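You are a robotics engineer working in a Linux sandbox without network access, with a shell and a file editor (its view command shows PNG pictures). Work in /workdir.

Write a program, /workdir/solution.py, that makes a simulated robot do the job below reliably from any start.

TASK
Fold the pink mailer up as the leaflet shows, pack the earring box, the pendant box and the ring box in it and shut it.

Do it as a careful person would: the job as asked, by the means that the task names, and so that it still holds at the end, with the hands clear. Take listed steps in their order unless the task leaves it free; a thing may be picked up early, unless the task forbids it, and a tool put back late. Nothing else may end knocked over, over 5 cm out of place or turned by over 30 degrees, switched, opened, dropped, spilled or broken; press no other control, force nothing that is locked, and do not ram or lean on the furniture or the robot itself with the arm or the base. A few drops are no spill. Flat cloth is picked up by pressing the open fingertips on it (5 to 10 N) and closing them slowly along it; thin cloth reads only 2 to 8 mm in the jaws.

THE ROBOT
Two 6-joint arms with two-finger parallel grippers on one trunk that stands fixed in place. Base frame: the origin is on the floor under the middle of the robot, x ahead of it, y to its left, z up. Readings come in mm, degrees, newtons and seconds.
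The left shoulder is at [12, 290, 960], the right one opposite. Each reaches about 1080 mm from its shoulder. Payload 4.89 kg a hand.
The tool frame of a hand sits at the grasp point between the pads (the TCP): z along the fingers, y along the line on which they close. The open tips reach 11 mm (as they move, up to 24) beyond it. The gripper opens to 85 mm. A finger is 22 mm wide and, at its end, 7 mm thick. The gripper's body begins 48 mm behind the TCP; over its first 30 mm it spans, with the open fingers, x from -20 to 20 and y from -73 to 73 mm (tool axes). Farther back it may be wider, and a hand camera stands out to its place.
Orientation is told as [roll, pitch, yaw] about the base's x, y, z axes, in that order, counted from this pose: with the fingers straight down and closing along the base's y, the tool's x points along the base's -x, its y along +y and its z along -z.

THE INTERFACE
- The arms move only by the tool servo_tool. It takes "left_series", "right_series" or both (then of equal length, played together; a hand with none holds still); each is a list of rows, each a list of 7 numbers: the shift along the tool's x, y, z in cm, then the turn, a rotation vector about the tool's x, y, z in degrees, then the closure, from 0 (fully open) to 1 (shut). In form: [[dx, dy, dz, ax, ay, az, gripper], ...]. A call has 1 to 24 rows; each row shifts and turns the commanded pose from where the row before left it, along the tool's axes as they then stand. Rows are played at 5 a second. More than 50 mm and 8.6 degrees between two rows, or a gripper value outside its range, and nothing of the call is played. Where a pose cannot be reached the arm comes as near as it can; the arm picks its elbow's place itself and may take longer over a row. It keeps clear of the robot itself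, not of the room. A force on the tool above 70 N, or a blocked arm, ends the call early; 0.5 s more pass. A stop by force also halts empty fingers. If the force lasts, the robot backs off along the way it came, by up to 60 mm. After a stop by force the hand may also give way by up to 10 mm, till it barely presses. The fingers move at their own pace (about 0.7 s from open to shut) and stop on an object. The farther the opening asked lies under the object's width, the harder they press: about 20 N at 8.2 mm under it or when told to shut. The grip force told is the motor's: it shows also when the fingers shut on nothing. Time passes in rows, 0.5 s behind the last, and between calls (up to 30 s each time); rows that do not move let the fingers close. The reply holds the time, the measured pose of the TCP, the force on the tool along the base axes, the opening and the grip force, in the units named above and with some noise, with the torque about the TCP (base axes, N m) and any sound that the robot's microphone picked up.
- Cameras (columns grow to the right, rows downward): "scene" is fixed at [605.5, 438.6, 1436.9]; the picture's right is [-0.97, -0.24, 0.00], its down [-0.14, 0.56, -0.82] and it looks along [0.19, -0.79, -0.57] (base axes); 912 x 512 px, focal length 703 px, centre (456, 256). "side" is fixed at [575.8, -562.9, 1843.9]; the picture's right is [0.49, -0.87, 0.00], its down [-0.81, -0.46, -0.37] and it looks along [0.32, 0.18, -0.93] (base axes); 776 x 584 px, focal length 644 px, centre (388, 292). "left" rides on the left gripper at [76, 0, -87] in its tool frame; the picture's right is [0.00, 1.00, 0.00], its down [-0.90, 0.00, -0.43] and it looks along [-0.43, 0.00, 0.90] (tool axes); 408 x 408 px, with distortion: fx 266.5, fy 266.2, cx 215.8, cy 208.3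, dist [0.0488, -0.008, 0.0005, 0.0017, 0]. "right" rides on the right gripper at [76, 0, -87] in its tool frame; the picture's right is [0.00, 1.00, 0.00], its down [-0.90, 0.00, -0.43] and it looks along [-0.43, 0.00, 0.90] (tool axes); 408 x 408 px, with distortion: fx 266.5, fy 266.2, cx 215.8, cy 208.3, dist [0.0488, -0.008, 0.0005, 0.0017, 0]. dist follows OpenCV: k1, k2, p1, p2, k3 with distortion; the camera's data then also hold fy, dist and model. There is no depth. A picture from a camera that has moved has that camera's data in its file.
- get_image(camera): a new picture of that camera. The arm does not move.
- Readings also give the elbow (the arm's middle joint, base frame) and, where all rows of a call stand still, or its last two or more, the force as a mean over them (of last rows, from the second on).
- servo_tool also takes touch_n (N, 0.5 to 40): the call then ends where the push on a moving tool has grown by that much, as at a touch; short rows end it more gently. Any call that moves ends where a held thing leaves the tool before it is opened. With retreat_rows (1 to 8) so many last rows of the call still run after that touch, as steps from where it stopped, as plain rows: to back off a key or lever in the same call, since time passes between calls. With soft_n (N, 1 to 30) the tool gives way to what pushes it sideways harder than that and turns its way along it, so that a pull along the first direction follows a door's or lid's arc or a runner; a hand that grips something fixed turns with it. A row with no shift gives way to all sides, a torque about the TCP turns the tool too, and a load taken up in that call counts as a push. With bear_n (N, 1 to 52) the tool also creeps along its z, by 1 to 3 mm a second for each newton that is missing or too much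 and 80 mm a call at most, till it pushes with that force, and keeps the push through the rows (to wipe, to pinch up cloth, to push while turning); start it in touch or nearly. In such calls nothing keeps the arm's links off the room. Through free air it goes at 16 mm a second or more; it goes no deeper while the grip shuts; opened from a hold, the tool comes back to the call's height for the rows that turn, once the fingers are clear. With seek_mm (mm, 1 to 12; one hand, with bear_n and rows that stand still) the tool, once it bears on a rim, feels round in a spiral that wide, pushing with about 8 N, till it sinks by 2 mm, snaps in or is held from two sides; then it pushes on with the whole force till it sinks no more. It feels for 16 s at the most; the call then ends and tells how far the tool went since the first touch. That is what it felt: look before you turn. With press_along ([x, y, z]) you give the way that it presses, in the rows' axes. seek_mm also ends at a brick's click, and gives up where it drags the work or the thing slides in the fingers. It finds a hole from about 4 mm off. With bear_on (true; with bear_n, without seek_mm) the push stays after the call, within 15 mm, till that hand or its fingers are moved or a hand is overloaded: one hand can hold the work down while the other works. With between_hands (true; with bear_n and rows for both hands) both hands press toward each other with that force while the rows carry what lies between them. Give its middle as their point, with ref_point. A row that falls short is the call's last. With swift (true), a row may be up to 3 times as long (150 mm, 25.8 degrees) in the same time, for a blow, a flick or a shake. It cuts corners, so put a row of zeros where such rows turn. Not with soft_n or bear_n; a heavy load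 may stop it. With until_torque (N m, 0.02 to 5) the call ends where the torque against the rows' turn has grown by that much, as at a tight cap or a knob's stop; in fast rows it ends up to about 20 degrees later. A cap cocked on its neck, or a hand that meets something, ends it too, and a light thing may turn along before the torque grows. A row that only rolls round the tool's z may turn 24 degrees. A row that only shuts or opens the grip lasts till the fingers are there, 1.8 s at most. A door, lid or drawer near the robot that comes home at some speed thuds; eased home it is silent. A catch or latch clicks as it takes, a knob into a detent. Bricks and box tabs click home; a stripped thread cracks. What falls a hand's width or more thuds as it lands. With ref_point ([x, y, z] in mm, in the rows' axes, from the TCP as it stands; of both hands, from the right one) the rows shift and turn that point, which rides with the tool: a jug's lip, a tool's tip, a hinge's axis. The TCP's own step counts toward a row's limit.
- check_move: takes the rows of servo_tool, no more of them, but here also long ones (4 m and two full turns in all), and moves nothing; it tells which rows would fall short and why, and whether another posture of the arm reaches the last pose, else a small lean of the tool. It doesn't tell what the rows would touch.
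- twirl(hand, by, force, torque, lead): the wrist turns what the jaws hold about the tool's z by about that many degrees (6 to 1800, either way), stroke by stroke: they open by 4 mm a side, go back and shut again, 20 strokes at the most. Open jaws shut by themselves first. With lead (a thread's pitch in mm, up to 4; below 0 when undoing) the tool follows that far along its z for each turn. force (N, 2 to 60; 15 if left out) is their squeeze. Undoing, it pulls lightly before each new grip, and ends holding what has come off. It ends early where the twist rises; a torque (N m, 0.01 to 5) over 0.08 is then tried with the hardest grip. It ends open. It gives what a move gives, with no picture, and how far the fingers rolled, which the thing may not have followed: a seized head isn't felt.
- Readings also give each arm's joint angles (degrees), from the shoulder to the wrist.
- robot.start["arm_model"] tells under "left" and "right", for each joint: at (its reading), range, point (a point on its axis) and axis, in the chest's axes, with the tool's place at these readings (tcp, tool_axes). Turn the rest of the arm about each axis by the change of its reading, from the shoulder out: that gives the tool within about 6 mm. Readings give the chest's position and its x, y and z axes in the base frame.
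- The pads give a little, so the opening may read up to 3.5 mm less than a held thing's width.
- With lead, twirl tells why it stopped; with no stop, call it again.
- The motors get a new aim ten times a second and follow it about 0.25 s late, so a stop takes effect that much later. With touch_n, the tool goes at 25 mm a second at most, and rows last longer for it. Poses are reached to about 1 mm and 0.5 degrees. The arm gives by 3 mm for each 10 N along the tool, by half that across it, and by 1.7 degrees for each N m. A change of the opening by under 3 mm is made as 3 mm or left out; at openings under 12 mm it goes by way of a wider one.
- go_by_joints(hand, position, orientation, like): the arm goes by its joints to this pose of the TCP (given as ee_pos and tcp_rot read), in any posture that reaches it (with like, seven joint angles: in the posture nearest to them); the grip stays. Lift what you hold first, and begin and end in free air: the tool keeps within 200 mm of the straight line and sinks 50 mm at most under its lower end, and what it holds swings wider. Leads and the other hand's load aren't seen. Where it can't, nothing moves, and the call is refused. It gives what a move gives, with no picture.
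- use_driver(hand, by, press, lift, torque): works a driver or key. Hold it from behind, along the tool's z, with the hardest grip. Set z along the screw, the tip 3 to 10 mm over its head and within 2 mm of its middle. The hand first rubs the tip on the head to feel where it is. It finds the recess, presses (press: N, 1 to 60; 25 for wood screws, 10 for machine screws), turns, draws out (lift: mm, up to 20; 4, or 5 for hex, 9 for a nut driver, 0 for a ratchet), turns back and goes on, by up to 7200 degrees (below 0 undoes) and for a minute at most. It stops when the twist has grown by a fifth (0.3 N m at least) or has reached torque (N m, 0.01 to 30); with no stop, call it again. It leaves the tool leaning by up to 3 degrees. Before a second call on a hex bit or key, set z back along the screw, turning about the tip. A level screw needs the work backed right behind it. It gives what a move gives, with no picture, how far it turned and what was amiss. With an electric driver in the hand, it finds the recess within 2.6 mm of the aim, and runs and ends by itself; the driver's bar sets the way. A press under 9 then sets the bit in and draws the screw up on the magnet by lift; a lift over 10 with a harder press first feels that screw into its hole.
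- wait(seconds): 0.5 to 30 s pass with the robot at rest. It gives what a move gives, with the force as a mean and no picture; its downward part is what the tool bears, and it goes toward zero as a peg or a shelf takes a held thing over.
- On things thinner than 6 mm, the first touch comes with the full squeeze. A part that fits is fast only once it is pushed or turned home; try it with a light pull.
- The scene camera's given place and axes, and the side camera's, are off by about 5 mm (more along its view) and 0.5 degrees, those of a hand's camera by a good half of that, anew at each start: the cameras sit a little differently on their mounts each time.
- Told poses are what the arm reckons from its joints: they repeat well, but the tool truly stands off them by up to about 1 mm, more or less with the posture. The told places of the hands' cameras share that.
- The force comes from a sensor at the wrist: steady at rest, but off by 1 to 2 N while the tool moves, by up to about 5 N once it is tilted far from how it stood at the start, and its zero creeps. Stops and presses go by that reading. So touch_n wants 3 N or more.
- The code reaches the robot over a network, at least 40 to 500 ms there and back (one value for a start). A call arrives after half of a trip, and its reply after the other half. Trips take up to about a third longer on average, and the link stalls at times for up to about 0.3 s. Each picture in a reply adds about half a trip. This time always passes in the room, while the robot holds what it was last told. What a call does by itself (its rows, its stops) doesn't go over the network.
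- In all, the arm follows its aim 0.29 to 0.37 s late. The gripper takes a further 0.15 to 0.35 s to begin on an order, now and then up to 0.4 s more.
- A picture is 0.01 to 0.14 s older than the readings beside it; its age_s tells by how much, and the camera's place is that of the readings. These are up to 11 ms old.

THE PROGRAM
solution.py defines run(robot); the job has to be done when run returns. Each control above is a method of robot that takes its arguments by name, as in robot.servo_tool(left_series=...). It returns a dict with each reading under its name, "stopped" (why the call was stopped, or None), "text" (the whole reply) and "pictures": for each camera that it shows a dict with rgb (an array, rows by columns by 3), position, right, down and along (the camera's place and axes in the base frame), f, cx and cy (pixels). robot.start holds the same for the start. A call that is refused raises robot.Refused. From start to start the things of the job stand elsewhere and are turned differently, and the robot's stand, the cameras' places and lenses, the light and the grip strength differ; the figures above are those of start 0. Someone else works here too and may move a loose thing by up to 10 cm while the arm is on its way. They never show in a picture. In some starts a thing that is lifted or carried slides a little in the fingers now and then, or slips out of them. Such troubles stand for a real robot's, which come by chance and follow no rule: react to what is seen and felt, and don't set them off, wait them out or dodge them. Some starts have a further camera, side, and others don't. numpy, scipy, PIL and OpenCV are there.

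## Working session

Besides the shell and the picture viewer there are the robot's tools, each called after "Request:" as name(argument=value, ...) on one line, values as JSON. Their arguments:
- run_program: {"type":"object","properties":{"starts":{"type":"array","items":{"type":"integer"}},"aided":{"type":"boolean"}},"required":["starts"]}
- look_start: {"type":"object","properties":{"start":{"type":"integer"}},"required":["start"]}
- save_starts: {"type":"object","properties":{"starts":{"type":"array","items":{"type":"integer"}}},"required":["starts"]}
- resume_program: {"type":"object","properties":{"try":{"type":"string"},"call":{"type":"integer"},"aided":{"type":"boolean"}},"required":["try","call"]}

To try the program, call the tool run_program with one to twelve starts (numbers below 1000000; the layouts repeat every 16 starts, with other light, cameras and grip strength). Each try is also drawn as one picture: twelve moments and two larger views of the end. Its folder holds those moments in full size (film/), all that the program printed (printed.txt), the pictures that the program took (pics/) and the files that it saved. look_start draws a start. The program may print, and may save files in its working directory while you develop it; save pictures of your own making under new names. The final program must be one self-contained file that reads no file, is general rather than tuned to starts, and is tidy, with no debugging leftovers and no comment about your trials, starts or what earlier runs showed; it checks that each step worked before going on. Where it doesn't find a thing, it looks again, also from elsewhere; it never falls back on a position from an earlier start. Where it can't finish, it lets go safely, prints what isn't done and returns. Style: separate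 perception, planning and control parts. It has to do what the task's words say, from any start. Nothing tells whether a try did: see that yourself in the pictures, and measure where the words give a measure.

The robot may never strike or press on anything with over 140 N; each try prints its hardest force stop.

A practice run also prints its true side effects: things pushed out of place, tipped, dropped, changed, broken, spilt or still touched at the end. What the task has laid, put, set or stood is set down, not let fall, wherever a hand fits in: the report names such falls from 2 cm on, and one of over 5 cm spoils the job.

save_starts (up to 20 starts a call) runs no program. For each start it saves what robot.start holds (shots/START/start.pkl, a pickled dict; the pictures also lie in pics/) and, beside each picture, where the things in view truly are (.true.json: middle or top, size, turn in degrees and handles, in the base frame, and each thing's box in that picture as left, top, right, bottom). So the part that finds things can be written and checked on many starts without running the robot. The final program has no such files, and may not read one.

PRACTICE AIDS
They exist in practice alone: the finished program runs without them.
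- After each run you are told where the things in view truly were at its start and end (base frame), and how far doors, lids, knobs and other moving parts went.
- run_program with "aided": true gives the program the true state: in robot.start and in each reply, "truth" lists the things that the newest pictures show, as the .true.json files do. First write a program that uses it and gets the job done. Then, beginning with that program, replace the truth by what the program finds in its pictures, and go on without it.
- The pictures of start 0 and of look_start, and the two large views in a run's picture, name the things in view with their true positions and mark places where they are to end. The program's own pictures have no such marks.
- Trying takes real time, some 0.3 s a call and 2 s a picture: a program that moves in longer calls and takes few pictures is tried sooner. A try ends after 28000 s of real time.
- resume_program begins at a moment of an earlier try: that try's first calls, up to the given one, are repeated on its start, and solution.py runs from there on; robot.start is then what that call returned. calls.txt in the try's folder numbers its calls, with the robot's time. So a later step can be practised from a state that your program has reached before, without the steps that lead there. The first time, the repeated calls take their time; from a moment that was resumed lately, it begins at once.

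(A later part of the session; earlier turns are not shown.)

```bash
cd /workdir; cat parts/3_control.py parts/4_planning.py
```

```text
# =============================================================================
# Control
# =============================================================================

ROWS_PER_CALL = 24
COMPLIANCE = np.array([0.15, 0.15, 0.3])  # mm per newton along the tool's axes
FINGERS_DOWN = np.diag([-1.0, 1.0, -1.0])


class Slipped(Trouble):
    """What the hand held has left it."""


class Link:
    """The robot, with its latest readings."""

    def __init__(self, robot):
        self.robot = robot
        self.readings = robot.start
        self.sounds = []

    def servo(self, side, rows, **options):
        try:
            self.readings = self.robot.servo_tool(**{f"{side}_series": rows}, **options)
        except self.robot.Refused as refusal:
            raise Trouble(f"a move was refused: {refusal}")
        self.sounds.append(str(self.readings.get("heard") or ""))
        return self.readings

    def picture(self, camera):
        return self.robot.get_image(camera=camera)["pictures"][camera]


def rows_between(start, poses, step, turn_step):
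    """The poses, with more put in so that no row is longer than the steps."""
    fine = []
    for pose in poses:
        shift, spin = pose.p - start.p, rotation_vector(start.R.T @ pose.R)
        count = max(1, math.ceil(max(np.linalg.norm(shift) / step, np.linalg.norm(spin) / turn_step) - 1e-6))
        fine += [Pose(start.p + shift * i / count, start.R @ rotation_matrix(spin * i / count), pose.w)
                 for i in range(1, count + 1)]
        start = pose
    return fine


def servo_row(a, b):
    closure = min(1.0, max(0.0, 1 - b.w / FULL_OPENING))
    return [float(v) for v in (*(a.R.T @ (b.p - a.p) / 10), *rotation_vector(a.R.T @ b.R), closure)]


class Hand:
    """Moves one hand through poses of the base frame."""

    def __init__(self, link, side):
        self.link, self.side = link, side
        self.arm = Arm(link.robot.start, side)
        self.other = None
        self.aim = self.pose()
        self.tare = self.force()
        self.kept_height = None

    def reading(self, name):
        return np.array(self.link.readings[f"{self.side}_{name}"], float)

    def opening(self):
        return float(self.reading("opening"))

    def force(self):
        return self.reading("contact_force")

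    def joints(self):
        return self.reading("joint angles")[self.arm.moving]

    def pose(self):
        R = Rotation.from_euler("xyz", self.reading("tcp_rot"), degrees=True).as_matrix() @ FINGERS_DOWN
        return Pose(self.reading("ee_pos"), R, min(self.opening(), FULL_OPENING))

    def spheres(self):
        return np.vstack([hand_spheres(self.pose()), self.arm.spheres(self.joints())])

    def resync(self):
        """Takes the robot's aim from the measured pose and the load that deflects it."""
        p, R, _ = self.pose()
        load = self.force() - self.tare
        if np.linalg.norm(load) > 2:
            p = p - R @ (COMPLIANCE * (R.T @ load))
        self.aim = Pose(p, R, self.aim.w)

    def check(self, poses):
        """Refuses a way that is out of reach or that meets the other arm."""
        others, joints = self.other.spheres(), self.joints()
        before = sphere_gap(self.spheres(), others)
        for pose in poses:
            joints = self.arm.inverse(pose, joints)
            if joints is None:
                raise Trouble(f"the {self.side} hand cannot reach {pose.p.round()}")
            if sphere_gap(np.vstack([hand_spheres(pose), self.arm.spheres(joints)]), others) < min(0, before - 2):
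                raise Trouble(f"the {self.side} hand would meet the other arm at {pose.p.round()}")

    def check_arrival(self, reply):
        """A row that falls short ends its call, and the aim stays where the arm got to."""
        if "short" in reply["text"]:
            print(reply["text"][:500])
            wanted = self.aim.p
            self.resync()
            if np.linalg.norm(self.aim.p - wanted) > 15:
                raise Trouble(f"the {self.side} hand fell short of {wanted.round()}")

    def follow(self, poses, step=40.0, turn_step=8.0, holding=False, **options):
        """Goes through the poses; tells whether a touch ended the move."""
        todo = rows_between(self.aim, poses, step, turn_step)
        self.check(todo)
        while todo:
            part, todo = todo[:ROWS_PER_CALL], todo[ROWS_PER_CALL:]
            rows = [servo_row(a, b) for a, b in zip([self.aim] + part, part)]
            reply = self.link.servo(self.side, rows, **options)
            self.aim = part[-1]
            if not reply["stopped"]:
                self.check_arrival(reply)
                continue
            self.resync()
            self.other.restore()
            reason = str(reply["stopped"])
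            if "as much as was asked" in reason:
                return True
            if "left the tool" not in reason:
                raise Trouble(f"the {self.side} hand was stopped: {reason}")
            if holding:
                raise Slipped(f"the {self.side} hand lost its hold")
            row = re.search(r"stopped in row (\d+)", reply["text"])
            todo = rows_between(self.aim, part[int(row.group(1)) - 1 if row else -1:] + todo, step, turn_step)
        return False

    def go(self, pose, **options):
        return self.follow([pose], **options)

    def shift(self, shift, **options):
        return self.go(shifted(self.aim, shift), **options)

    def grip(self, w):
        self.go(self.aim._replace(w=w))
        return self.opening()

    def travel(self, pose, height):
        """Goes to a pose in free air, crossing at or above a height, and comes to rest."""
        start, goal = self.aim, self.arm.track([pose])
        if goal is None:
            raise Trouble(f"the {self.side} hand cannot reach {pose.p.round()}")
        a, b = (p + UP * max(0.0, height - p[2]) for p in (start.p, pose.p))
        joints, goal = self.joints(), goal[0]
        count = int(abs(goal - joints)[3:].max() / 40) + 1
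        way = [start._replace(p=a)] if a[2] > start.p[2] else []
        way += [Pose(a + (b - a) * i / count, self.arm.forward(joints + (goal - joints) * i / count)[1], pose.w)
                for i in range(1, count)]
        self.follow(way + [pose._replace(p=b), pose, pose])
        self.tare = self.force()
        self.resync()

    def feel_down(self, pose, above=5.0, below=8.0, force=4.0):
        """Comes down on a surface expected at the pose; gives how much higher it lay, or None."""
        if self.go(shifted(pose, UP * above), touch_n=4 * force) or \
                self.go(shifted(pose, -UP * below), touch_n=force):
            return self.aim.p[2] - pose.p[2]
        return None

    def bear_down(self, force):
        """Presses straight down and keeps pressing while the other hand works."""
        down = [float(v) for v in self.aim.R.T @ -UP]
        self.follow([self.aim] * 4, bear_n=force, bear_on=True, press_along=down)
        self.resync()

    def keep_height(self, height):
        """Holds the TCP at a measured height against a springy load."""
        self.kept_height = None
        for _ in range(5):
            error = height - self.pose().p[2]
            if abs(error) < 0.5:
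                break
            self.follow([shifted(self.aim, UP * error)] * 4)
        self.kept_height = height

    def restore(self):
        """A stop of either hand takes the preload off both; this puts it back."""
        if self.kept_height is not None:
            self.resync()
            self.keep_height(self.kept_height)

    def lift_off(self, shift):
        """Ends a press and moves clear."""
        self.kept_height = None
        self.resync()
        self.shift(shift)
        self.tare = self.force()
        self.resync()

    def best_roll(self, poses):
        """The poses, or the same with the tool rolled half a turn, whichever suits the wrist."""
        choices = []
        for option in (poses, [rolled(pose, 180) for pose in poses]):
            course = self.arm.track(option)
            if course is not None:
                choices.append((abs(course[:, -1]).max(), option))
        if not choices:
            raise Trouble(f"the {self.side} hand cannot follow the way from {poses[0].p.round()}")
        return min(choices, key=lambda choice: choice[0])[1]


# =============================================================================
# Planning
# =============================================================================

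# A crease is pushed on from below, `along` its hinge and `radius` from it, round to `overfold`, by fingers
# that stand `skew` to it.  It then springs back to about `rest`, and has to stay over `least`.
Crease = namedtuple("Crease", "name along radius overfold skew rest least")
# Where the mailer lies for a step: `inset` from the table's front edge, the base's y, and its yaw.
Station = namedtuple("Station", "inset y yaw")
# Where on the mailer the left hand pins it down, and how that hand stands.
Pin = namedtuple("Pin", "x y azimuth camera_below")

# for each edge of the blank: the stations that let it overhang, the pin and the creases
CREASING = (
    ((Station(93, -295, 180),), Pin(-45, -30, -70, True),
     (Crease("right front ear", -70, 33, 170, -10, 88, 65), Crease("right back ear", 70, 33, 170, 15, 88, 65),
      Crease("right outer wall", 0, 85, 93, -22, 41, 28))),
    ((Station(203, -350, 90),), Pin(45, 115, -70, True),
     (Crease("flap", -25, 31, 135, 10, 66, 50),)),
    ((Station(61, -385, 25), Station(78, -385, 15), Station(93, -385, 5)), Pin(30, 30, -75, True),
     (Crease("left front ear", -70, 33, 170, 17, 88, 65), Crease("left back ear", 70, 33, 170, -15, 88, 65),
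      Crease("left outer wall", 0, 85, 93, 22, 41, 28))),
)
CREASING_TILT = 36.0
ASSEMBLY = Station(55, -335, -90)
TURNING_SPOT = Station(135, -410, None)
# end of the mailer: pin, the fingers' lean at the start and the end of the swing, angle at rest
WALL_RAISING = {1: (Pin(-20, -20, -50, True), -33, 45, 40), -1: (Pin(-5, 20, -90, False), -48, 38, 45)}
SHOULDER = (12.0, -290.0)
WALL_TOP = 51.5
WALL_READS = 9.4  # the opening on a rolled side wall
# The boxes go into a row along the mailer's X.  The hand does not fit next to the side walls, so a box is set
# down at `entry`, gripped at `grip_height` and turned by `roll`, and is then nudged to its `slot`.  The last one
# is let go just above the floor, as there is no room for the fingers between its neighbours.
Packing = namedtuple("Packing", "name grip_height entry roll slot")
PACKING = (Packing("earring box", 6, 11, 0, 42.5), Packing("pendant box", 7, -33, 10, -48.5),
           Packing("ring box", 11, None, 0, None))
LAST_DROP = 10.5
ROW_REACH = 66.5  # the wings come down just beyond this
PACKING_LEAN = 27.0
PACKING_Y = 0.0
GRIP_SPARE = 14.0


def station_frame(table, station):
    return Frame(table.edge + station.inset, station.y, table.z, station.yaw)


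def left_rest(table):
    return Pose(np.array([520.0, 220.0, table.z + 260]), leaning(-70, 0), 0.0)


def view(target, distance, azimuth=0.0, tilt=0.0, camera_below=True):
    """A pose from which the hand's camera sees the target clear of the fingers."""
    R = leaning(azimuth, tilt, camera_below)
    return Pose(np.asarray(target) - R[:, 2] * distance, R, FULL_OPENING)


def table_views(z):
    """Views that cover the table before the right arm, first from high up and then from nearer."""
    rows = ((715, 340), (830, 240), (680, 240))
    return [view((x, y, z), distance) for i, (x, distance) in enumerate(rows) for y in (-640, -410, -180)[::(-1) ** i]]


def calibration_views(blank):
    middle = blank.frame(*BLANK_MIDDLE)
    return [view(middle, *way) for way in ((190, -75, 10), (290, 0, 0), (190, 80, 10), (300, 55, 32))]


def top_view(card):
    return view(card.frame(0, 20), 290)


def front_view(card):
    """A view of the open mailer's front wall, wings and flap."""
    return view(card.frame(0, 45, 55), 175, 0, 16)


def inside_view(card):
    return view(card.frame(0, 0, 20), 170, 0, 15)


def side_views(card):
    """Views of the mailer from its right, which leave room for the left hand."""
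    return [view(card.frame(*BLANK_MIDDLE), *way) for way in ((300, 55, 32), (330, 85, 35), (380, 35, 30))]


def tip_against(point, normal, R):
    """The shut fingers, with their foremost corner along the normal on the plane through the point."""
    corners = np.array([[x, y, tip_reach(0)] for x in (-PAD_HALF_WIDTH, PAD_HALF_WIDTH)
                        for y in (-PAD_THICKNESS, PAD_THICKNESS)]) @ R.T
    depth = corners @ normal
    weights = np.exp((depth - depth.max()) / 2)
    corner = weights @ corners / weights.sum()
    return Pose(point - corner - normal * (depth.max() - corner @ normal), R, 0.0)


def blank_route(start, goal, table, most_turn=180.0):
    """Frames that take the blank from start toward goal; wide turns are made where there is room."""
    change = wrap(goal.yaw - start.yaw)
    keys = [start]
    if abs(change) > 20:
        spot = np.array([table.edge + TURNING_SPOT.inset, TURNING_SPOT.y, table.z])
        made = float(np.clip(change, -most_turn, most_turn))
        for yaw in start.yaw + np.linspace(0, made, int(abs(made) / 10) + 2):
            keys.append(Frame(*(spot - turn(UP, yaw) @ [*BLANK_MIDDLE, 0]), yaw))
    if abs(change) <= most_turn:
        keys.append(Frame(*goal.o, start.yaw + change))
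    return [start] + [a.toward(b, share) for a, b in zip(keys, keys[1:])
                      for share in np.linspace(0, 1, int(np.linalg.norm(b.o - a.o) / 30) + 2)[1:]]


def within_reach(point):
    return np.linalg.norm(point[:2] - SHOULDER) < 930


def slide_way(route, table):
    """The way of the open fingertips that drags the flat blank along the route for as long as they stay on
    the table, and the frame that the blank comes to.

    It turns best when pressed on a side wall.  It lags behind the fingers, so they go and turn a little further.
    """
    options, start = [], route[0]
    for x in (-126, 126, 0):
        way = [Pose(start(x, 0) + 1.05 * (frame(x, 0) - start(x, 0)) + UP * (THICKNESS + tip_reach(FULL_OPENING)),
                    tool_axes(-UP, turn(UP, 1.25 * (frame.yaw - start.yaw)) @ start.ex), FULL_OPENING)
               for frame in route]
        rooms = [(pose.p[0] - 50 * abs(pose.R[0, 1]) - table.edge) * within_reach(pose.p) for pose in way]
        count = next((i for i, room in enumerate(rooms) if room < 20), len(way))
        if count > 1:
            options.append((x != 0, count, min(rooms), way[:count]))
    if not options:
        raise Trouble("the mailer lies where it cannot be dragged")
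    way = max(options, key=lambda option: option[:3])[3]
    return way, route[len(way) - 1]


def carry_way(card, route):
    """The way of fingers that pinch the upright right back ear and take the blank along the route."""
    x, y, _ = card.frame.local(card.point("right back ear", 103, 70))
    return [Pose(frame(x, y, 36), tool_axes(-UP, frame.ey), 0.0) for frame in route]


def pin_pose(card, pin):
    return tip_against(card.frame(pin.x, pin.y, THICKNESS), -UP, leaning(pin.azimuth, 35, pin.camera_below))


def crease_way(card, crease):
    """Approach, push and retreat of the shut fingers that fold an overhanging panel up and over."""
    _, hinge, outward, _ = PANELS[crease.name]
    spot = np.array(hinge) + np.array(outward) * crease.radius + np.abs(outward[::-1]) * crease.along
    overhang = max(np.dot(point - spot, outward) for name in CARRIED[crease.name] for point in PANELS[name].outline)
    away = card.frame.vector(*outward)
    R = leaning(math.degrees(math.atan2(-away[1], -away[0])) + crease.skew, CREASING_TILT)

    def pushing(angle, gap=0.0):
        folded = card.folded({crease.name: angle})
        return tip_against(folded.point(crease.name, *spot, -gap), folded.placed(crease.name)[0][:, 2], R)

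    under = pushing(0, 1.4 * overhang + 7)
    beside = shifted(under, away * (overhang + 14))
    most = crease.overfold
    push = [pushing(angle) for angle in np.linspace(0, most, int(most / 12) + 2)]
    retreat = [pushing(angle, (most - angle) * 0.1) for angle in np.linspace(most, most / 2, 5)[1:]]
    retreat.append(shifted(pushing(most / 2, 24), -25 * R[:, 2]))
    return [shifted(beside, UP * 70), beside, under], push + push[-1:] * 2, retreat


def best_station(table, stations, pin, creases, left_arm, right_arm):
    """The station at which both arms work most at ease."""
    def strain(station):
        card = Card(station_frame(table, station))
        return max([left_arm.strain([pin_pose(card, pin)])]
                   + [right_arm.strain(crease_way(card, crease)[0]) for crease in creases])

    return min(stations, key=strain)


def wall_way(card, s):
    """The way of fingers that pinch a right ear and swing its wall up."""
    _, first_lean, last_lean, _ = WALL_RAISING[s]
    wall, ear, upright = f"{ENDS[s]} wall", f"right {ENDS[s]} ear", 93.0
    way = []
    for angle in np.linspace(card.angle(wall), upright, 14):
        lean = first_lean + (last_lean - first_lean) * angle / upright
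        fingers = card.frame.vector(0, s * sind(lean), -cosd(lean))
        spot = card.folded({wall: angle, ear: 90}).point(ear, 115.5, s * 81)
        way.append(Pose(spot - 7 * fingers, tool_axes(fingers, card.frame.ey), 0.0))
    return way


def clamp_way(card):
    """Fingertips on the corners of both right ears, which stand the back and front wall up as they sink and close."""
    def corner(angle):
        along, out = 30.8, 44.5
        return 49 + along * cosd(angle) - out * sind(angle), HINGE_Z + along * sind(angle) + out * cosd(angle)

    def pressing(back, front, give):
        (y_back, z), (y_front, _) = corner(back), corner(front)
        w = float(np.clip(y_back + y_front - 2, 13, FULL_OPENING))
        return Pose(card.frame(80.5, (y_back - y_front) / 2, z - give + tip_reach(w)), tool_axes(-UP, card.frame.ex), w)

    back, front = card.angle("back wall"), card.angle("front wall")
    return [pressing(back, front, 0), pressing(back, front, 2)] + [pressing(a, a, 3) for a in range(46, 89, 2)]


def side_pose(frame, k, inward, height, tilt, w, y=5.0, lean=25.0):
    """Fingers astride a side wall, told by the outer pad's tip from the wall's foot."""
    across = -k * frame.ex * cosd(tilt) + UP * sind(tilt)
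    fingers = (-k * frame.ex * sind(tilt) - UP * cosd(tilt)) * cosd(lean) + frame.ey * sind(lean)
    tip = frame(k * (83 - inward), y, HINGE_Z + height)
    return Pose(tip + across * w / 2 - fingers * tip_reach(w), tool_axes(fingers, -frame.ey), w)


def roll_way(frame, k):
    """One finger stands the outer wall up while the other turns the inner wall over and down."""
    steps = ((-104, 16, 45, 40), (-75, 38, 45, 40), (-45, 48, 45, 40), (-20, 45, 45, 40), (-3, 40, 45, 40),
             (-2, 39, 22, 40), (-2, 38, 0, 40), (-2, 27, 0, 36), (-2, 11, 0, 27))
    return [side_pose(frame, k, *step) for step in steps]


def wall_top_pose(frame, k):
    return tip_against(frame(k * 77, 0, WALL_TOP), -UP, side_pose(frame, k, 0, 0, 0, 0, lean=20).R)


def wing_pose(frame, k, angle):
    """Shut fingers from the side, on the back of a wing of the upright lid."""
    skew = np.interp(angle, (90, 170), (0, 22))
    R = tool_axes(frame.vector(-k * cosd(skew) * sind(65), sind(skew) * sind(65), -cosd(65)), UP)
    along, normal = frame.vector(k * cosd(angle), -sind(angle)), frame.vector(-k * sind(angle), -cosd(angle))
    spot = frame(k * 72.3, 50.5, 101.5) + along * 29 - normal * HINGE_Z
    p = tip_against(spot, normal, R).p
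    return Pose(np.r_[p[:2], spot[2] - tip_reach(0) * R[2, 2]], R, 0.0)


def wing_way(frame, k, overfold):
    """Approach, push and retreat of the shut fingers that fold a wing."""
    start = shifted(wing_pose(frame, k, 0), 10 * frame.ey)
    approach = [shifted(start, frame.vector(50 * k, 0, 40)), shifted(start, frame.vector(40 * k, 0)), start]
    push = [wing_pose(frame, k, angle) for angle in (*range(10, 191, 10), *[overfold] * 5)]
    retreat = [wing_pose(frame, k, angle) for angle in range(170, 69, -20)]
    return approach, push, retreat + [shifted(retreat[-1], frame.vector(60 * k, 0, 30))]


def lid_pose(frame, lid, flap, lean, w=None, reach=27.0):
    """One fingertip on the lid and one on the flap, or, with an opening given, on the lid alone."""
    ridge = np.array([50.5 - 94.5 * sind(lid), 49.5 + 94.5 * cosd(lid)])
    down_lid, fingers = np.array([sind(lid), -cosd(lid)]), np.array([sind(lean), -cosd(lean)])
    across = np.array([cosd(lean), sind(lean)])
    on_lid = ridge + HINGE_Z * np.array([cosd(lid), sind(lid)])
    if w is None:
        both = lid + flap
        on_flap = ridge + reach * np.array([-sind(both), cosd(both)]) + HINGE_Z * np.array([cosd(both), sind(both)])
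        on_lid = on_lid + down_lid * ((on_flap - on_lid) @ fingers) / (down_lid @ fingers)
        w = float((on_lid - on_flap) @ across)
    else:
        on_lid = on_lid + down_lid * reach
    p = on_lid - across * w / 2 - fingers * tip_reach(w)
    return Pose(frame(0, *p), tool_axes(frame.vector(0, *fingers), frame.ex), w)


def lid_way(frame, lid):
    """The fingers astride the flap's crease bring the lid down from an angle and squeeze the flap in behind
    the front wall.  Then the hand stands up, and its rear finger presses the lid home."""
    steps = ((4, 76, 0), (20, 78, 0), (30, 82, 0), (38, 92, 0), (45, 102, 6), (51, 112, 16), (58, 116, 24),
             (65, 116, 30), (71, 113, 32))
    tuck = [lid_pose(frame, *step) for step in ((lid, 68, max(0, lid - 56)), *steps) if step[0] >= lid]
    press = [lid_pose(frame, angle, 90, lean, 37, 26) for angle, lean in ((77, 18), (81, 4), (86, 0), (91, 0), (96, 0))]
    return tuck + press if lid < 64 else press


def box_grip(box, size, lean, height, quarter=0):
    """Open fingers round a box, leaning toward its Y (turned by quarters), their lowest corner at a height."""
    frame, width = Frame(*box.o, box.yaw + 90 * quarter), size[quarter % 2]
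    R = tool_axes(frame.vector(0, sind(lean), -cosd(lean)), -frame.ey)
    tip = frame(0, 0.25 * (size[2] - height) * sind(lean), height + PAD_HALF_WIDTH * sind(lean))
    return Pose(tip - R[:, 2] * tip_reach(width), R, width + GRIP_SPARE)


def like_yaws(box, size, yaw):
    """The box's frame, told with the turn nearest to the yaw among those that look the same."""
    return Frame(*box.o, yaw + wrap(box.yaw - yaw, 90 if size[0] == size[1] else 180))


def parking_spots(table, blank):
    """Places for the small boxes that are clear of the blank, now and while it is worked on."""
    rim = np.array([blank.frame(*point) for points, _ in RIMS.values() for point in points])
    spots = [Frame(table.edge + inset, y, table.z, ASSEMBLY.yaw)
             for y in (-745, -660, -830) for inset in (55, 140, 225)]
    return [spot for spot in spots if np.linalg.norm(rim - spot.o, axis=1).min() > 55 and within_reach(spot.o)]


def parking_moves(box, size, spot, clutter):
    """Pairs of a grip and a set-down, those first that keep the hand best clear of other things."""
    plan, taken = clutter
    goal = like_yaws(spot, size, box.yaw)
    ring = np.array([[cosd(angle), sind(angle)] for angle in range(0, 360, 45)])
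    moves = []
    for quarter in range(4):
        for lean in (0, 18, 32):
            for roll in (0, 180):
                grip, drop = (rolled(box_grip(frame, size, lean, 4, quarter), roll) for frame in (box, goal))
                spheres = hand_spheres(grip)
                under = plan.at(taken, spheres[:, None, :2] + spheres[:, None, 3:] * ring).mean(axis=1)
                lowness = np.interp(spheres[:, 2] - spheres[:, 3] - box.o[2], (20, 30, 70, 85), (1, 0.4, 0.2, 0))
                twist = 2 + grip.R[0, 0] + drop.R[0, 0]
                moves.append(((under * lowness * spheres[:, 3]).sum() + 0.1 * lean + 0.5 * twist, grip, drop))
    return [move[1:] for move in sorted(moves, key=lambda move: move[0])]


def packing_way(frame, packing, x, drop):
    """The way of the shut fingers from beside the mailer to over a box's place, and the pose at that place."""
    size = BOXES[packing.name]

    def holding(*place):
        return box_grip(Frame(*frame(*place), frame.yaw), size, PACKING_LEAN, packing.grip_height)._replace(w=0)

    level, heel = holding(x, PACKING_Y, THICKNESS + drop), frame(x + size[0] / 2, 0, THICKNESS)
    R = turn(frame.ey, packing.roll)
    goal = Pose(heel + R @ (level.p - heel), R @ level.R, 0.0)
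    way = [holding(170, -20, 32), holding(150, -20, 60), holding(x, -20, 60), holding(x, -6, 58)]
    return way + [shifted(goal, frame.vector(0, -4, 35)), shifted(goal, UP * 26)], goal


def packing_axes(frame):
    return tool_axes(frame.vector(0, sind(PACKING_LEAN), -cosd(PACKING_LEAN)), -frame.ey)


def nudge_pose(frame, size, x, y, k):
    """Shut fingers at the upper rim of a box whose middle is at (x, y), on the side away from k."""
    R = packing_axes(frame)
    corner = frame(x - k * (size[0] / 2 + PAD_THICKNESS), y - 2, THICKNESS + size[2] - 4.5)
    return Pose(corner - R @ [PAD_HALF_WIDTH, 0, tip_reach(0)], R, 0.0)


def closing_up_pose(frame, x, y, w):
    """Open fingertips on the tops of the two outer boxes, either side of the middle one at (x, y)."""
    right, left = (BOXES[packing.name][2] for packing in PACKING[:2])
    R = turn(frame.ey, math.degrees((left - right) / 65)) @ packing_axes(frame)
    return Pose(frame(x, y - 2, THICKNESS + (left + right) / 2) - R @ [PAD_HALF_WIDTH, 0, tip_reach(w)], R, w)
```

```bash
cd /workdir; cat parts/5_job.py; cat build.py ed.py
```

```text
# =============================================================================
# The job
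# =============================================================================

TRIES = 4
LIKELY_TABLE_HEIGHT = 750.0
LOW, HIGH = 130.0, 250.0  # travelling heights over the table, without and with the lid up


class Job:
    """The steps of the job, each one checked before the next."""

    def __init__(self, robot):
        self.link = Link(robot)
        self.left, self.right = Hand(self.link, "left"), Hand(self.link, "right")
        self.left.other, self.right.other = self.right, self.left
        self.eyes = Eyes()
        self.table = Table(LIKELY_TABLE_HEIGHT, None)
        self.card = None
        self.boxes, self.spots = {}, {}
        self.clear = LOW

    def steps(self):
        return (("finding the things", self.survey),
                ("clearing the boxes away", self.park_boxes),
                ("creasing the right side", lambda: self.crease(*CREASING[0])),
                ("creasing the tuck flap", lambda: self.crease(*CREASING[1])),
                ("creasing the left side", lambda: self.crease(*CREASING[2])),
                ("raising the back and front wall", self.raise_walls),
                ("rolling the side walls over", self.roll_sides),
                ("folding the wings", self.fold_wings),
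                ("packing the boxes", self.pack_boxes),
                ("shutting the lid", self.shut_lid))

    # ---- getting about and looking

    def travel(self, hand, pose):
        hand.travel(pose, self.table.z + self.clear)

    def park_left(self):
        self.left.travel(left_rest(self.table), self.table.z + LOW)

    def stand_aside(self):
        """Puts the right hand where it leaves room for the left and sees the mailer."""
        self.travel(self.right, side_views(self.card)[0])

    def shoot(self, pose=None):
        if pose is not None:
            self.travel(self.right, pose)
        spheres = np.vstack([hand_spheres(self.right.pose()), self.left.spheres()])
        return self.eyes.shot(self.link.picture("right"), spheres)

    def shots(self, views):
        """Shots from those of the views that the arm reaches, taken as they are asked for."""
        return (self.shoot(pose) for pose in views if self.right.arm.track([pose]) is not None)

    def look_at_card(self, expected=None, doubtful=(), aside=False):
        """Finds the mailer afresh, and the angles of its doubtful hinges, from more sides if need be."""
        expected = expected or self.card
        first = front_view if expected.angle("back wall") > 80 else top_view
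        views = ([] if aside else [first(expected)]) + side_views(expected)
        wanted = 2 if expected.angle("back wall") > 20 and not aside else 1
        shots = []
        for shot in self.shots(views):
            shots.append(shot)
            card = len(shots) >= wanted and self.eyes.fit_card(shots[-wanted:], expected, doubtful)
            if card:
                self.card = card
                return
        raise Trouble("the mailer is not to be seen")

    def look_at_box(self, name):
        """Finds a box afresh, near its last place or anywhere on the table; gives the close shot of it."""
        for _ in range(TRIES):
            last = self.boxes.get(name)
            near = [view(last.o, distance, 0, 12) for distance in (180, 300)] if last else []
            for shot in self.shots(near + table_views(self.table.z)):
                box = self.eyes.find_box([shot], name, self.table.z)
                if box:
                    self.boxes[name] = box
                    if last and box.near(last, 25, 180):
                        return shot
                    break
        raise Trouble(f"the {name} is not to be seen")

    def find_blank(self):
        shots = []
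        for shot in self.shots(table_views(self.table.z)):
            shots.append(shot)
            self.card = len(shots) % 3 == 0 and self.eyes.find_blank(shots[-3:], self.table.z)
            if self.card:
                return shots
        raise Trouble("the mailer is not to be seen")

    def feel_table(self):
        pose = tip_against(self.card.frame(0, 20, THICKNESS), -UP, leaning(0, 0))
        self.travel(self.right, shifted(pose, UP * 50))
        found = self.right.feel_down(pose, above=25, below=25)
        if found is None:
            raise Trouble("the table is not to be felt")
        self.right.lift_off(UP * 30)
        return self.card.frame.o[2] + found

    def survey(self):
        """Finds the table, the blank and the boxes, and calibrates the camera on the blank."""
        self.park_left()
        for _ in range(TRIES):
            overview = self.find_blank()
            z = self.feel_table()
            shots = list(self.shots(calibration_views(self.card)))
            self.card = self.eyes.calibrate(shots, self.card.moved(Frame(*self.card.frame.o[:2], z, self.card.frame.yaw)))
            if self.card:
                break
        else:
            raise Trouble("the camera could not be calibrated on the mailer")
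        for shot in overview:
            shot.mount(self.eyes.mount)
        self.table = Table(z, front_edge(overview, z))
        found = {name: self.eyes.find_box(overview, name, z) for name in BOXES}
        self.boxes = {name: box for name, box in found.items() if box}

    # ---- the small boxes

    def take_box(self, name, grip):
        """Takes the box if it still stands where the grip was planned for; tells whether it is held."""
        hand, planned = self.right, self.boxes[name]
        self.travel(hand, shifted(grip, UP * 55))
        box = self.eyes.find_box([self.shoot()], name, planned.o[2])
        if not box or not like_yaws(box, BOXES[name], planned.yaw).near(planned, 3, 4):
            self.boxes[name] = box or planned
            return False
        if not hand.go(grip, touch_n=8) and -5 < hand.grip(0) - (grip.w - GRIP_SPARE) < 2:
            return True
        self.let_go(grip.w)
        return False

    def let_go(self, w):
        self.right.grip(w)
        self.right.lift_off(UP * 55)

    def park_box(self, name):
        """Puts a box on its spot, unless it stands there."""
        hand, spot = self.right, self.spots[name]
        for _ in range(2 * TRIES):
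            shot = self.look_at_box(name)
            if like_yaws(self.boxes[name], BOXES[name], spot.yaw).near(spot, 15, 15):
                return
            moves = parking_moves(self.boxes[name], BOXES[name], spot, clutter_map(shot, self.boxes, name))
            grip, drop = next((move for move in moves if hand.arm.track(
                [shifted(pose, UP * height) for pose in move for height in (LOW, 55, 0)]) is not None), (None, None))
            if grip is None:
                raise Trouble(f"the {name} is out of reach")
            if not self.take_box(name, grip):
                continue
            try:
                hand.follow([shifted(grip, UP * 30, 0), shifted(drop, UP * 30, 0), shifted(drop, UP * 6, 0)],
                            step=25, holding=True)
                hand.go(shifted(drop, -UP * 4, 0), touch_n=3, holding=True)
                self.boxes[name] = spot
            except Slipped:
                self.boxes[name] = Frame(*hand.aim.p[:2], self.table.z, 0)
            self.let_go(grip.w)
        raise Trouble(f"the {name} could not be put aside")

    def park_boxes(self):
        for name in BOXES.keys() - self.boxes.keys():
            self.look_at_box(name)
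        spots = parking_spots(self.table, self.card)
        if len(spots) < len(BOXES):
            raise Trouble("there is no room for the boxes")
        self.spots = dict(zip(sorted(BOXES, key=lambda name: self.boxes[name].o[1]), spots))
        for name in self.spots:
            self.park_box(name)

    # ---- moving and holding the blank

    def slide(self, goal):
        """Drags the flat blank toward the goal with the open fingertips."""
        hand = self.right
        way, reached = slide_way(blank_route(self.card.frame, goal, self.table, most_turn=95), self.table)
        way = hand.best_roll(way)
        self.travel(hand, shifted(way[0], UP * 25))
        found = hand.feel_down(way[0])
        if found is not None and abs(found) < 6:
            hand.follow([shifted(pose, UP * (found - 6)) for pose in way], step=8, turn_step=4)
        hand.lift_off(UP * 40)
        return reached

    def carry(self, goal):
        """Takes the blank to the goal by an upright ear."""
        hand = self.right
        way = hand.best_roll(carry_way(self.card, blank_route(self.card.frame, goal, self.table)))
        self.travel(hand, shifted(way[0], UP * 50, 40))
        hand.go(way[0]._replace(w=40))
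        if hand.grip(0) > 1:
            hand.follow(way, step=15, turn_step=5, holding=True)
        hand.grip(34)
        hand.lift_off(UP * 60)
        return goal

    def bring_to(self, station):
        goal = station_frame(self.table, station)
        for _ in range(3 * TRIES):
            if self.card.frame.near(goal, 6, 3):
                return
            mover = self.carry if self.card.angle("right back ear") > 70 else self.slide
            self.look_at_card(self.card.moved(mover(goal)))
        raise Trouble("the mailer could not be brought into place")

    def pin(self, station, pin, above=40):
        """Brings the blank to the station and pins it to the table with the left hand."""
        for _ in range(TRIES):
            self.bring_to(station)
            pose = pin_pose(self.card, pin)
            self.stand_aside()
            self.left.travel(shifted(pose, UP * above), self.table.z + LOW)
            found = self.left.feel_down(pose)
            if found is not None and abs(found) < 6:
                self.left.bear_down(30)
                self.look_at_card(aside=True)
                if self.card.frame.near(station_frame(self.table, station), 9, 5):
                    return
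            self.unpin()
            self.look_at_card()
        raise Trouble("the mailer could not be pinned down")

    def unpin(self):
        self.stand_aside()
        self.left.lift_off(UP * 50 - 60 * self.left.aim.R[:, 2])
        self.park_left()

    # ---- folding

    def crease(self, stations, pin, creases):
        """Over-folds the creases of one edge of the blank, which overhangs the table for that."""
        station = best_station(self.table, stations, pin, creases, self.left.arm, self.right.arm)
        self.look_at_card()
        for _ in range(TRIES):
            self.pin(station, pin)
            for crease in creases:
                approach, push, retreat = crease_way(self.card, crease)
                self.right.travel(approach[0], 0)
                self.right.follow(approach[1:])
                self.right.follow(push, step=12)
                self.right.follow(retreat, step=15)
                self.card = self.card.folded({crease.name: crease.rest})
            self.unpin()
            self.look_at_card(doubtful=[crease.name for crease in creases])
            self.card = self.card.folded({crease.name: min(self.card.angle(crease.name), crease.rest + 1)
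                                          for crease in creases})
            creases = [crease for crease in creases if self.card.angle(crease.name) < crease.least]
            if not creases:
                return
        raise Trouble(f"the {creases[0].name} does not stay folded")

    def raise_wall(self, s):
        """Swings the back (s = 1) or front wall up by its right ear, past upright, so that it stays half up."""
        hand, wall, (pin, _, _, rest) = self.right, f"{ENDS[s]} wall", WALL_RAISING[s]
        for _ in range(TRIES):
            self.pin(ASSEMBLY, pin, above=90)
            way = hand.best_roll(wall_way(self.card, s))
            self.travel(hand, shifted(way[0], UP * 50, 22))
            self.clear = HIGH
            if not hand.go(way[0]._replace(w=22), touch_n=8) and hand.grip(0) > 1:
                with suppress(Slipped):
                    hand.follow(way[1:], holding=True)
            hand.grip(22)
            hand.lift_off(UP * 30 - 40 * hand.aim.R[:, 2])
            self.unpin()
            self.look_at_card(self.card.folded({wall: rest}), doubtful=[wall])
            if self.card.angle(wall) > rest - 9:
                return
        raise Trouble(f"the {wall} does not stay up")

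    def raise_walls(self):
        self.raise_wall(1)
        self.raise_wall(-1)

    def hand_at(self, k):
        return self.right if k > 0 else self.left

    def clamp_ears(self):
        """The right hand stands the front and back wall up by their ears and holds them so; tells if it does."""
        hand, walls, way = self.right, ("back wall", "front wall"), clamp_way(self.card)
        self.travel(hand, shifted(way[0], UP * 30))
        found = hand.feel_down(way[0], above=6, force=3)
        if found is None or found > 6:
            return False
        hand.follow(way[1:] + way[-1:])
        height = way[-1].p[2] + 2
        for _ in range(TRIES):
            hand.keep_height(height)
            card = self.eyes.fit_card([self.shoot()], self.card.folded(dict.fromkeys(walls, 87)), walls)
            if card is None or not card.frame.near(self.card.frame, 6, 3):
                return False
            low, high = sorted(card.angle(wall) for wall in walls)
            if low > 84 and high < 91:
                self.card = self.card.moved(card.frame)
                return True
            height += np.clip((low + high) / 2 - 87.5, -5, 5) / 1.6
        return False

    @contextmanager
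    def ears_clamped(self):
        yield self.clamp_ears()
        hand, frame = self.right, self.card.frame
        self.park_left()
        hand.lift_off(frame.vector(6, 0, 6))
        hand.follow([shifted(hand.aim, frame.vector(*way)) for way in ((0, 0, 20), (20, -25, 40), (20, -25, 100))])

    @contextmanager
    def wall_held(self, k):
        """The hand on that side pinches a rolled side wall; tells if it has it."""
        hand, frame = self.hand_at(k), self.card.frame
        pose = side_pose(frame, k, -10, 25, 0, 26, y=-8)
        if k < 0:
            self.stand_aside()
        self.travel(hand, shifted(pose, frame.vector(0, -12, 40)))
        held = not hand.go(pose, touch_n=8) and abs(hand.grip(0) - WALL_READS) < 1.5
        if held:
            hand.shift(-2 * UP)
        yield held
        self.stand_aside() if k < 0 else self.park_left()
        hand.follow([hand.aim._replace(w=26)] * 3)
        hand.lift_off(frame.vector(0, -20, 60))
        hand.shift(frame.vector(70 * k, -20, 40))
        if k < 0:
            self.park_left()

    def roll_over(self, k):
        """Rolls a side wall over the ears, and presses its tab into the floor; tells whether that clicked."""
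        hand, frame = self.hand_at(k), self.card.frame
        way = roll_way(frame, k)
        self.travel(hand, shifted(way[0], frame.vector(40 * k, 0, 110)))
        hand.follow([shifted(way[0], frame.vector(40 * k, 0)), way[0]])
        self.link.sounds.clear()
        hand.follow(way[1:], step=12, turn_step=5)
        hand.follow([side_pose(frame, k, -1.5, 13, 0, 14)] * 3)
        hand.follow([side_pose(frame, k, -1.5, 14.5, 0, 9.7)._replace(w=0)] * 4)
        hand.shift(-5 * UP)
        hand.follow([side_pose(frame, k, -3, 14, 0, 20)] * 2 + [side_pose(frame, k, -8, 60, 0, 26)])
        top = wall_top_pose(frame, k)
        hand.follow([shifted(top, 8.5 * UP)] * 4)
        if hand.opening() < 1.5:
            hand.follow([shifted(top, -9.5 * UP)] * 2, step=3)
        else:
            hand.grip(26)
        hand.lift_off(UP * 20)
        hand.shift(frame.vector(40 * k, -30, 60))
        return "click" in " ".join(self.link.sounds)

    def roll_side(self, k):
        """Rolls a side wall till it is heard and seen to be locked."""
        side = SIDES[k]
        locks = {name: angle for name, angle in LOCKED.items() if side in name or name in ("back wall", "front wall")}
        for _ in range(TRIES):
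            with self.ears_clamped() if k < 0 else self.wall_held(-1) as held:
                clicked = held and self.roll_over(k)
            if clicked:
                self.look_at_card(self.card.folded(locks), doubtful=[f"{side} outer wall"])
            else:
                self.look_at_card(doubtful=[name for name in locks if "ear" not in name])
            if clicked and self.card.angle(f"{side} outer wall") > 80:
                if k > 0:
                    self.card = self.card.folded(LOCKED)
                return
        raise Trouble(f"the {side} wall does not lock")

    def roll_sides(self):
        self.roll_side(-1)
        self.roll_side(1)

    def fold_wing(self, k):
        """Over-folds a wing, further each time, till it rests square enough to pass inside its wall."""
        hand, wing, overfold = self.hand_at(k), f"{SIDES[k]} wing", 198
        for _ in range(TRIES):
            with self.wall_held(-k) as held:
                if held:
                    approach, push, retreat = wing_way(self.card.frame, k, overfold)
                    self.travel(hand, approach[0])
                    hand.follow(approach[1:])
                    hand.follow(push, step=10)
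                    hand.follow(retreat, step=10)
                    self.card, overfold = self.card.folded({wing: 90}), overfold + 3
            self.look_at_card(doubtful=[wing])
            if self.card.angle(wing) > 89.5:
                return
        raise Trouble(f"the {wing} does not stay folded")

    def fold_wings(self):
        self.fold_wing(1)
        self.fold_wing(-1)

    # ---- packing and shutting

    def look_inside(self, names):
        """Where the named boxes stand in the mailer, in its frame; those that don't are left out."""
        shot = self.shoot(inside_view(self.card))
        card = self.eyes.fit_card([shot], self.card)
        if card is None or not card.frame.near(self.card.frame, 10, 5):
            self.look_at_card()
            shot = self.shoot(inside_view(self.card))
        self.card = card or self.card
        found = {name: self.eyes.find_box([shot], name, self.table.z + THICKNESS) for name in names}
        places = {name: self.card.frame.local(box.o) for name, box in found.items() if box}
        return {name: (x, y) for name, (x, y, _) in places.items() if abs(x) < 62 and abs(y) < 32}

    def put_in(self, packing, x):
        """Takes a box from its spot and sets it down in the mailer."""
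        hand, name, size = self.right, packing.name, BOXES[packing.name]
        box = like_yaws(self.boxes[name], size, self.card.frame.yaw)
        grip = box_grip(box, size, PACKING_LEAN, packing.grip_height)
        if not self.take_box(name, grip):
            return
        drop = 0.0 if packing.slot else LAST_DROP
        way, goal = packing_way(self.card.frame, packing, x, drop)
        way.insert(0, shifted(grip, UP * 32, 0))
        with suppress(Slipped):
            hand.follow(way + way[-1:], step=20, holding=True)
            hand.go(shifted(goal, -UP * (0 if drop else 2)), touch_n=3, holding=True)
            if hand.aim.p[2] - goal.p[2] > 6:
                hand.follow(way[::-1] + [shifted(grip, UP * 6, 0)], step=20, holding=True)
                hand.go(shifted(grip, -UP * 4, 0), touch_n=3, holding=True)
        hand.follow([hand.aim._replace(w=size[0] + 6)] * 4)
        hand.lift_off(self.card.frame.vector(0, -10, 55))
        hand.shift(self.card.frame.vector(0, -40, 40))

    def nudge(self, name, x, y, goal):
        """Pushes a box that stands at (x, y) in the mailer along its X to the goal."""
        hand, frame, size, k = self.right, self.card.frame, BOXES[name], np.sign(goal)
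        start = shifted(nudge_pose(frame, size, x, y, k), -4 * k * frame.ex)
        hand.travel(shifted(start, frame.vector(0, -20, 60)), 0)
        hand.go(shifted(start, UP * 12))
        if not hand.go(start, touch_n=3):
            hand.follow([nudge_pose(frame, size, goal, y, k)] * 2, step=3)
        hand.follow([shifted(hand.aim, frame.vector(*way)) for way in ((-3 * k, 0, 0), (-3 * k, -10, 50), (0, -50, 90))])

    def close_up_row(self, x, y):
        """Draws the outer boxes against the middle one at (x, y), out of the wings' way."""
        hand, frame = self.right, self.card.frame
        start = closing_up_pose(frame, x, y, 62)
        hand.travel(shifted(start, frame.vector(0, -20, 60)), 0)
        hand.go(shifted(start, UP * 12))
        found = hand.feel_down(start, below=4)
        if found is not None and abs(found) < 3:
            for w in (62, 58, 54, 50):
                hand.follow([shifted(closing_up_pose(frame, x, y, w), UP * (found - 1.8))] * 2)
        hand.lift_off(frame.vector(0, -10, 50))
        hand.shift(frame.vector(0, -40, 40))

    def pack_boxes(self):
        """Looks inside, and does the next thing that the row of boxes lacks, till it is whole."""
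        goals = {}
        for _ in range(5 * TRIES):
            inside = self.look_inside(BOXES)
            missing = [packing for packing in PACKING if packing.name not in inside]
            if not missing:
                if max(abs(x) + BOXES[name][0] / 2 for name, (x, _) in inside.items()) < ROW_REACH:
                    return
                self.close_up_row(*inside[PACKING[-1].name])
                continue
            astray = [packing for packing in PACKING if packing.slot and packing.name in inside
                      and np.sign(packing.slot) * (packing.slot - inside[packing.name][0]) > 1.8]
            if astray:
                name, slot, (x, y) = astray[0].name, astray[0].slot, inside[astray[0].name]
                again = name in goals and abs(slot - x) < 5
                goals[name] = goals[name] + slot - x if again else slot + np.sign(slot)
                self.nudge(name, x, y, goals[name])
                continue
            for packing in missing[::-1]:
                self.park_box(packing.name)
            x = missing[0].entry
            if x is None:
                x = np.mean([x - np.sign(x) * BOXES[name][0] / 2 for name, (x, _) in inside.items()])
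            self.put_in(missing[0], x)
        raise Trouble("the boxes could not be set in a row")

    def shut_lid(self):
        hand = self.right
        self.look_at_card(doubtful=["lid"])
        for _ in range(TRIES):
            way = lid_way(self.card.frame, self.card.angle("lid"))
            self.travel(hand, shifted(way[0], -25 * way[0].R[:, 2]))
            hand.go(shifted(way[0], -4 * way[0].R[:, 2]))
            for pose in way[1:]:
                hand.follow([pose] * 2, step=8, turn_step=4)
            hand.lift_off(UP * 80)
            self.look_at_card(self.card.folded({"lid": 90, "flap": 88}), doubtful=["lid"])
            if self.card.angle("lid") > 87:
                return
        raise Trouble("the lid does not stay shut")


def run(robot):
    job = Job(robot)
    for name, step in job.steps():
        step()
import sys,glob
# build.py final | build.py KEY=VALUE ...
src=''.join(open(f).read() for f in sorted(glob.glob('/workdir/parts/[0-9]_*.py')))
if sys.argv[1:]!=['final']:
    cfg=dict(AIDED=False,VERBOSE=False,RESUME=None,LAST=99,PEEK='side',PEEKS=(),PEEKAT=('lid','flap'),QUIET=True,FIRST=0,STOP=9999)
    for a in sys.argv[1:]:
        k,v=a.split('=',1)
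        if k=='RESUME':
            r,i=v.split(':'); cfg[k]=glob.glob(f'/workdir/runs/{r}*/state{i}.pkl')[0]
            import pickle; print(cfg[k].split('/')[3],'call',pickle.load(open(cfg[k],'rb'))['calls'])
        else: cfg[k]=eval(v)
    src+='\n'+''.join(f'{k} = {v!r}\n' for k,v in cfg.items())+open('/workdir/parts/dev.py').read()
compile(src,'s','exec'); open('/workdir/solution.py','w').write(src); print(len(src.split('\n')),'lines')
def sub(f,a,b):
    f='/workdir/parts/'+f; s=open(f).read(); assert s.count(a)==1,(f,a,s.count(a)); open(f,'w').write(s.replace(a,b))
def between(f,a,b,new):
    f='/workdir/parts/'+f; s=open(f).read(); assert s.count(a)==1,(f,a,s.count(a)); i=s.index(a); j=s.index(b,i+1) if b else len(s); open(f,'w').write(s[:i]+new+s[j:])
B,P,C,L,J,D='1_base.py','2_perception.py','3_control.py','4_planning.py','5_job.py','dev.py'
```

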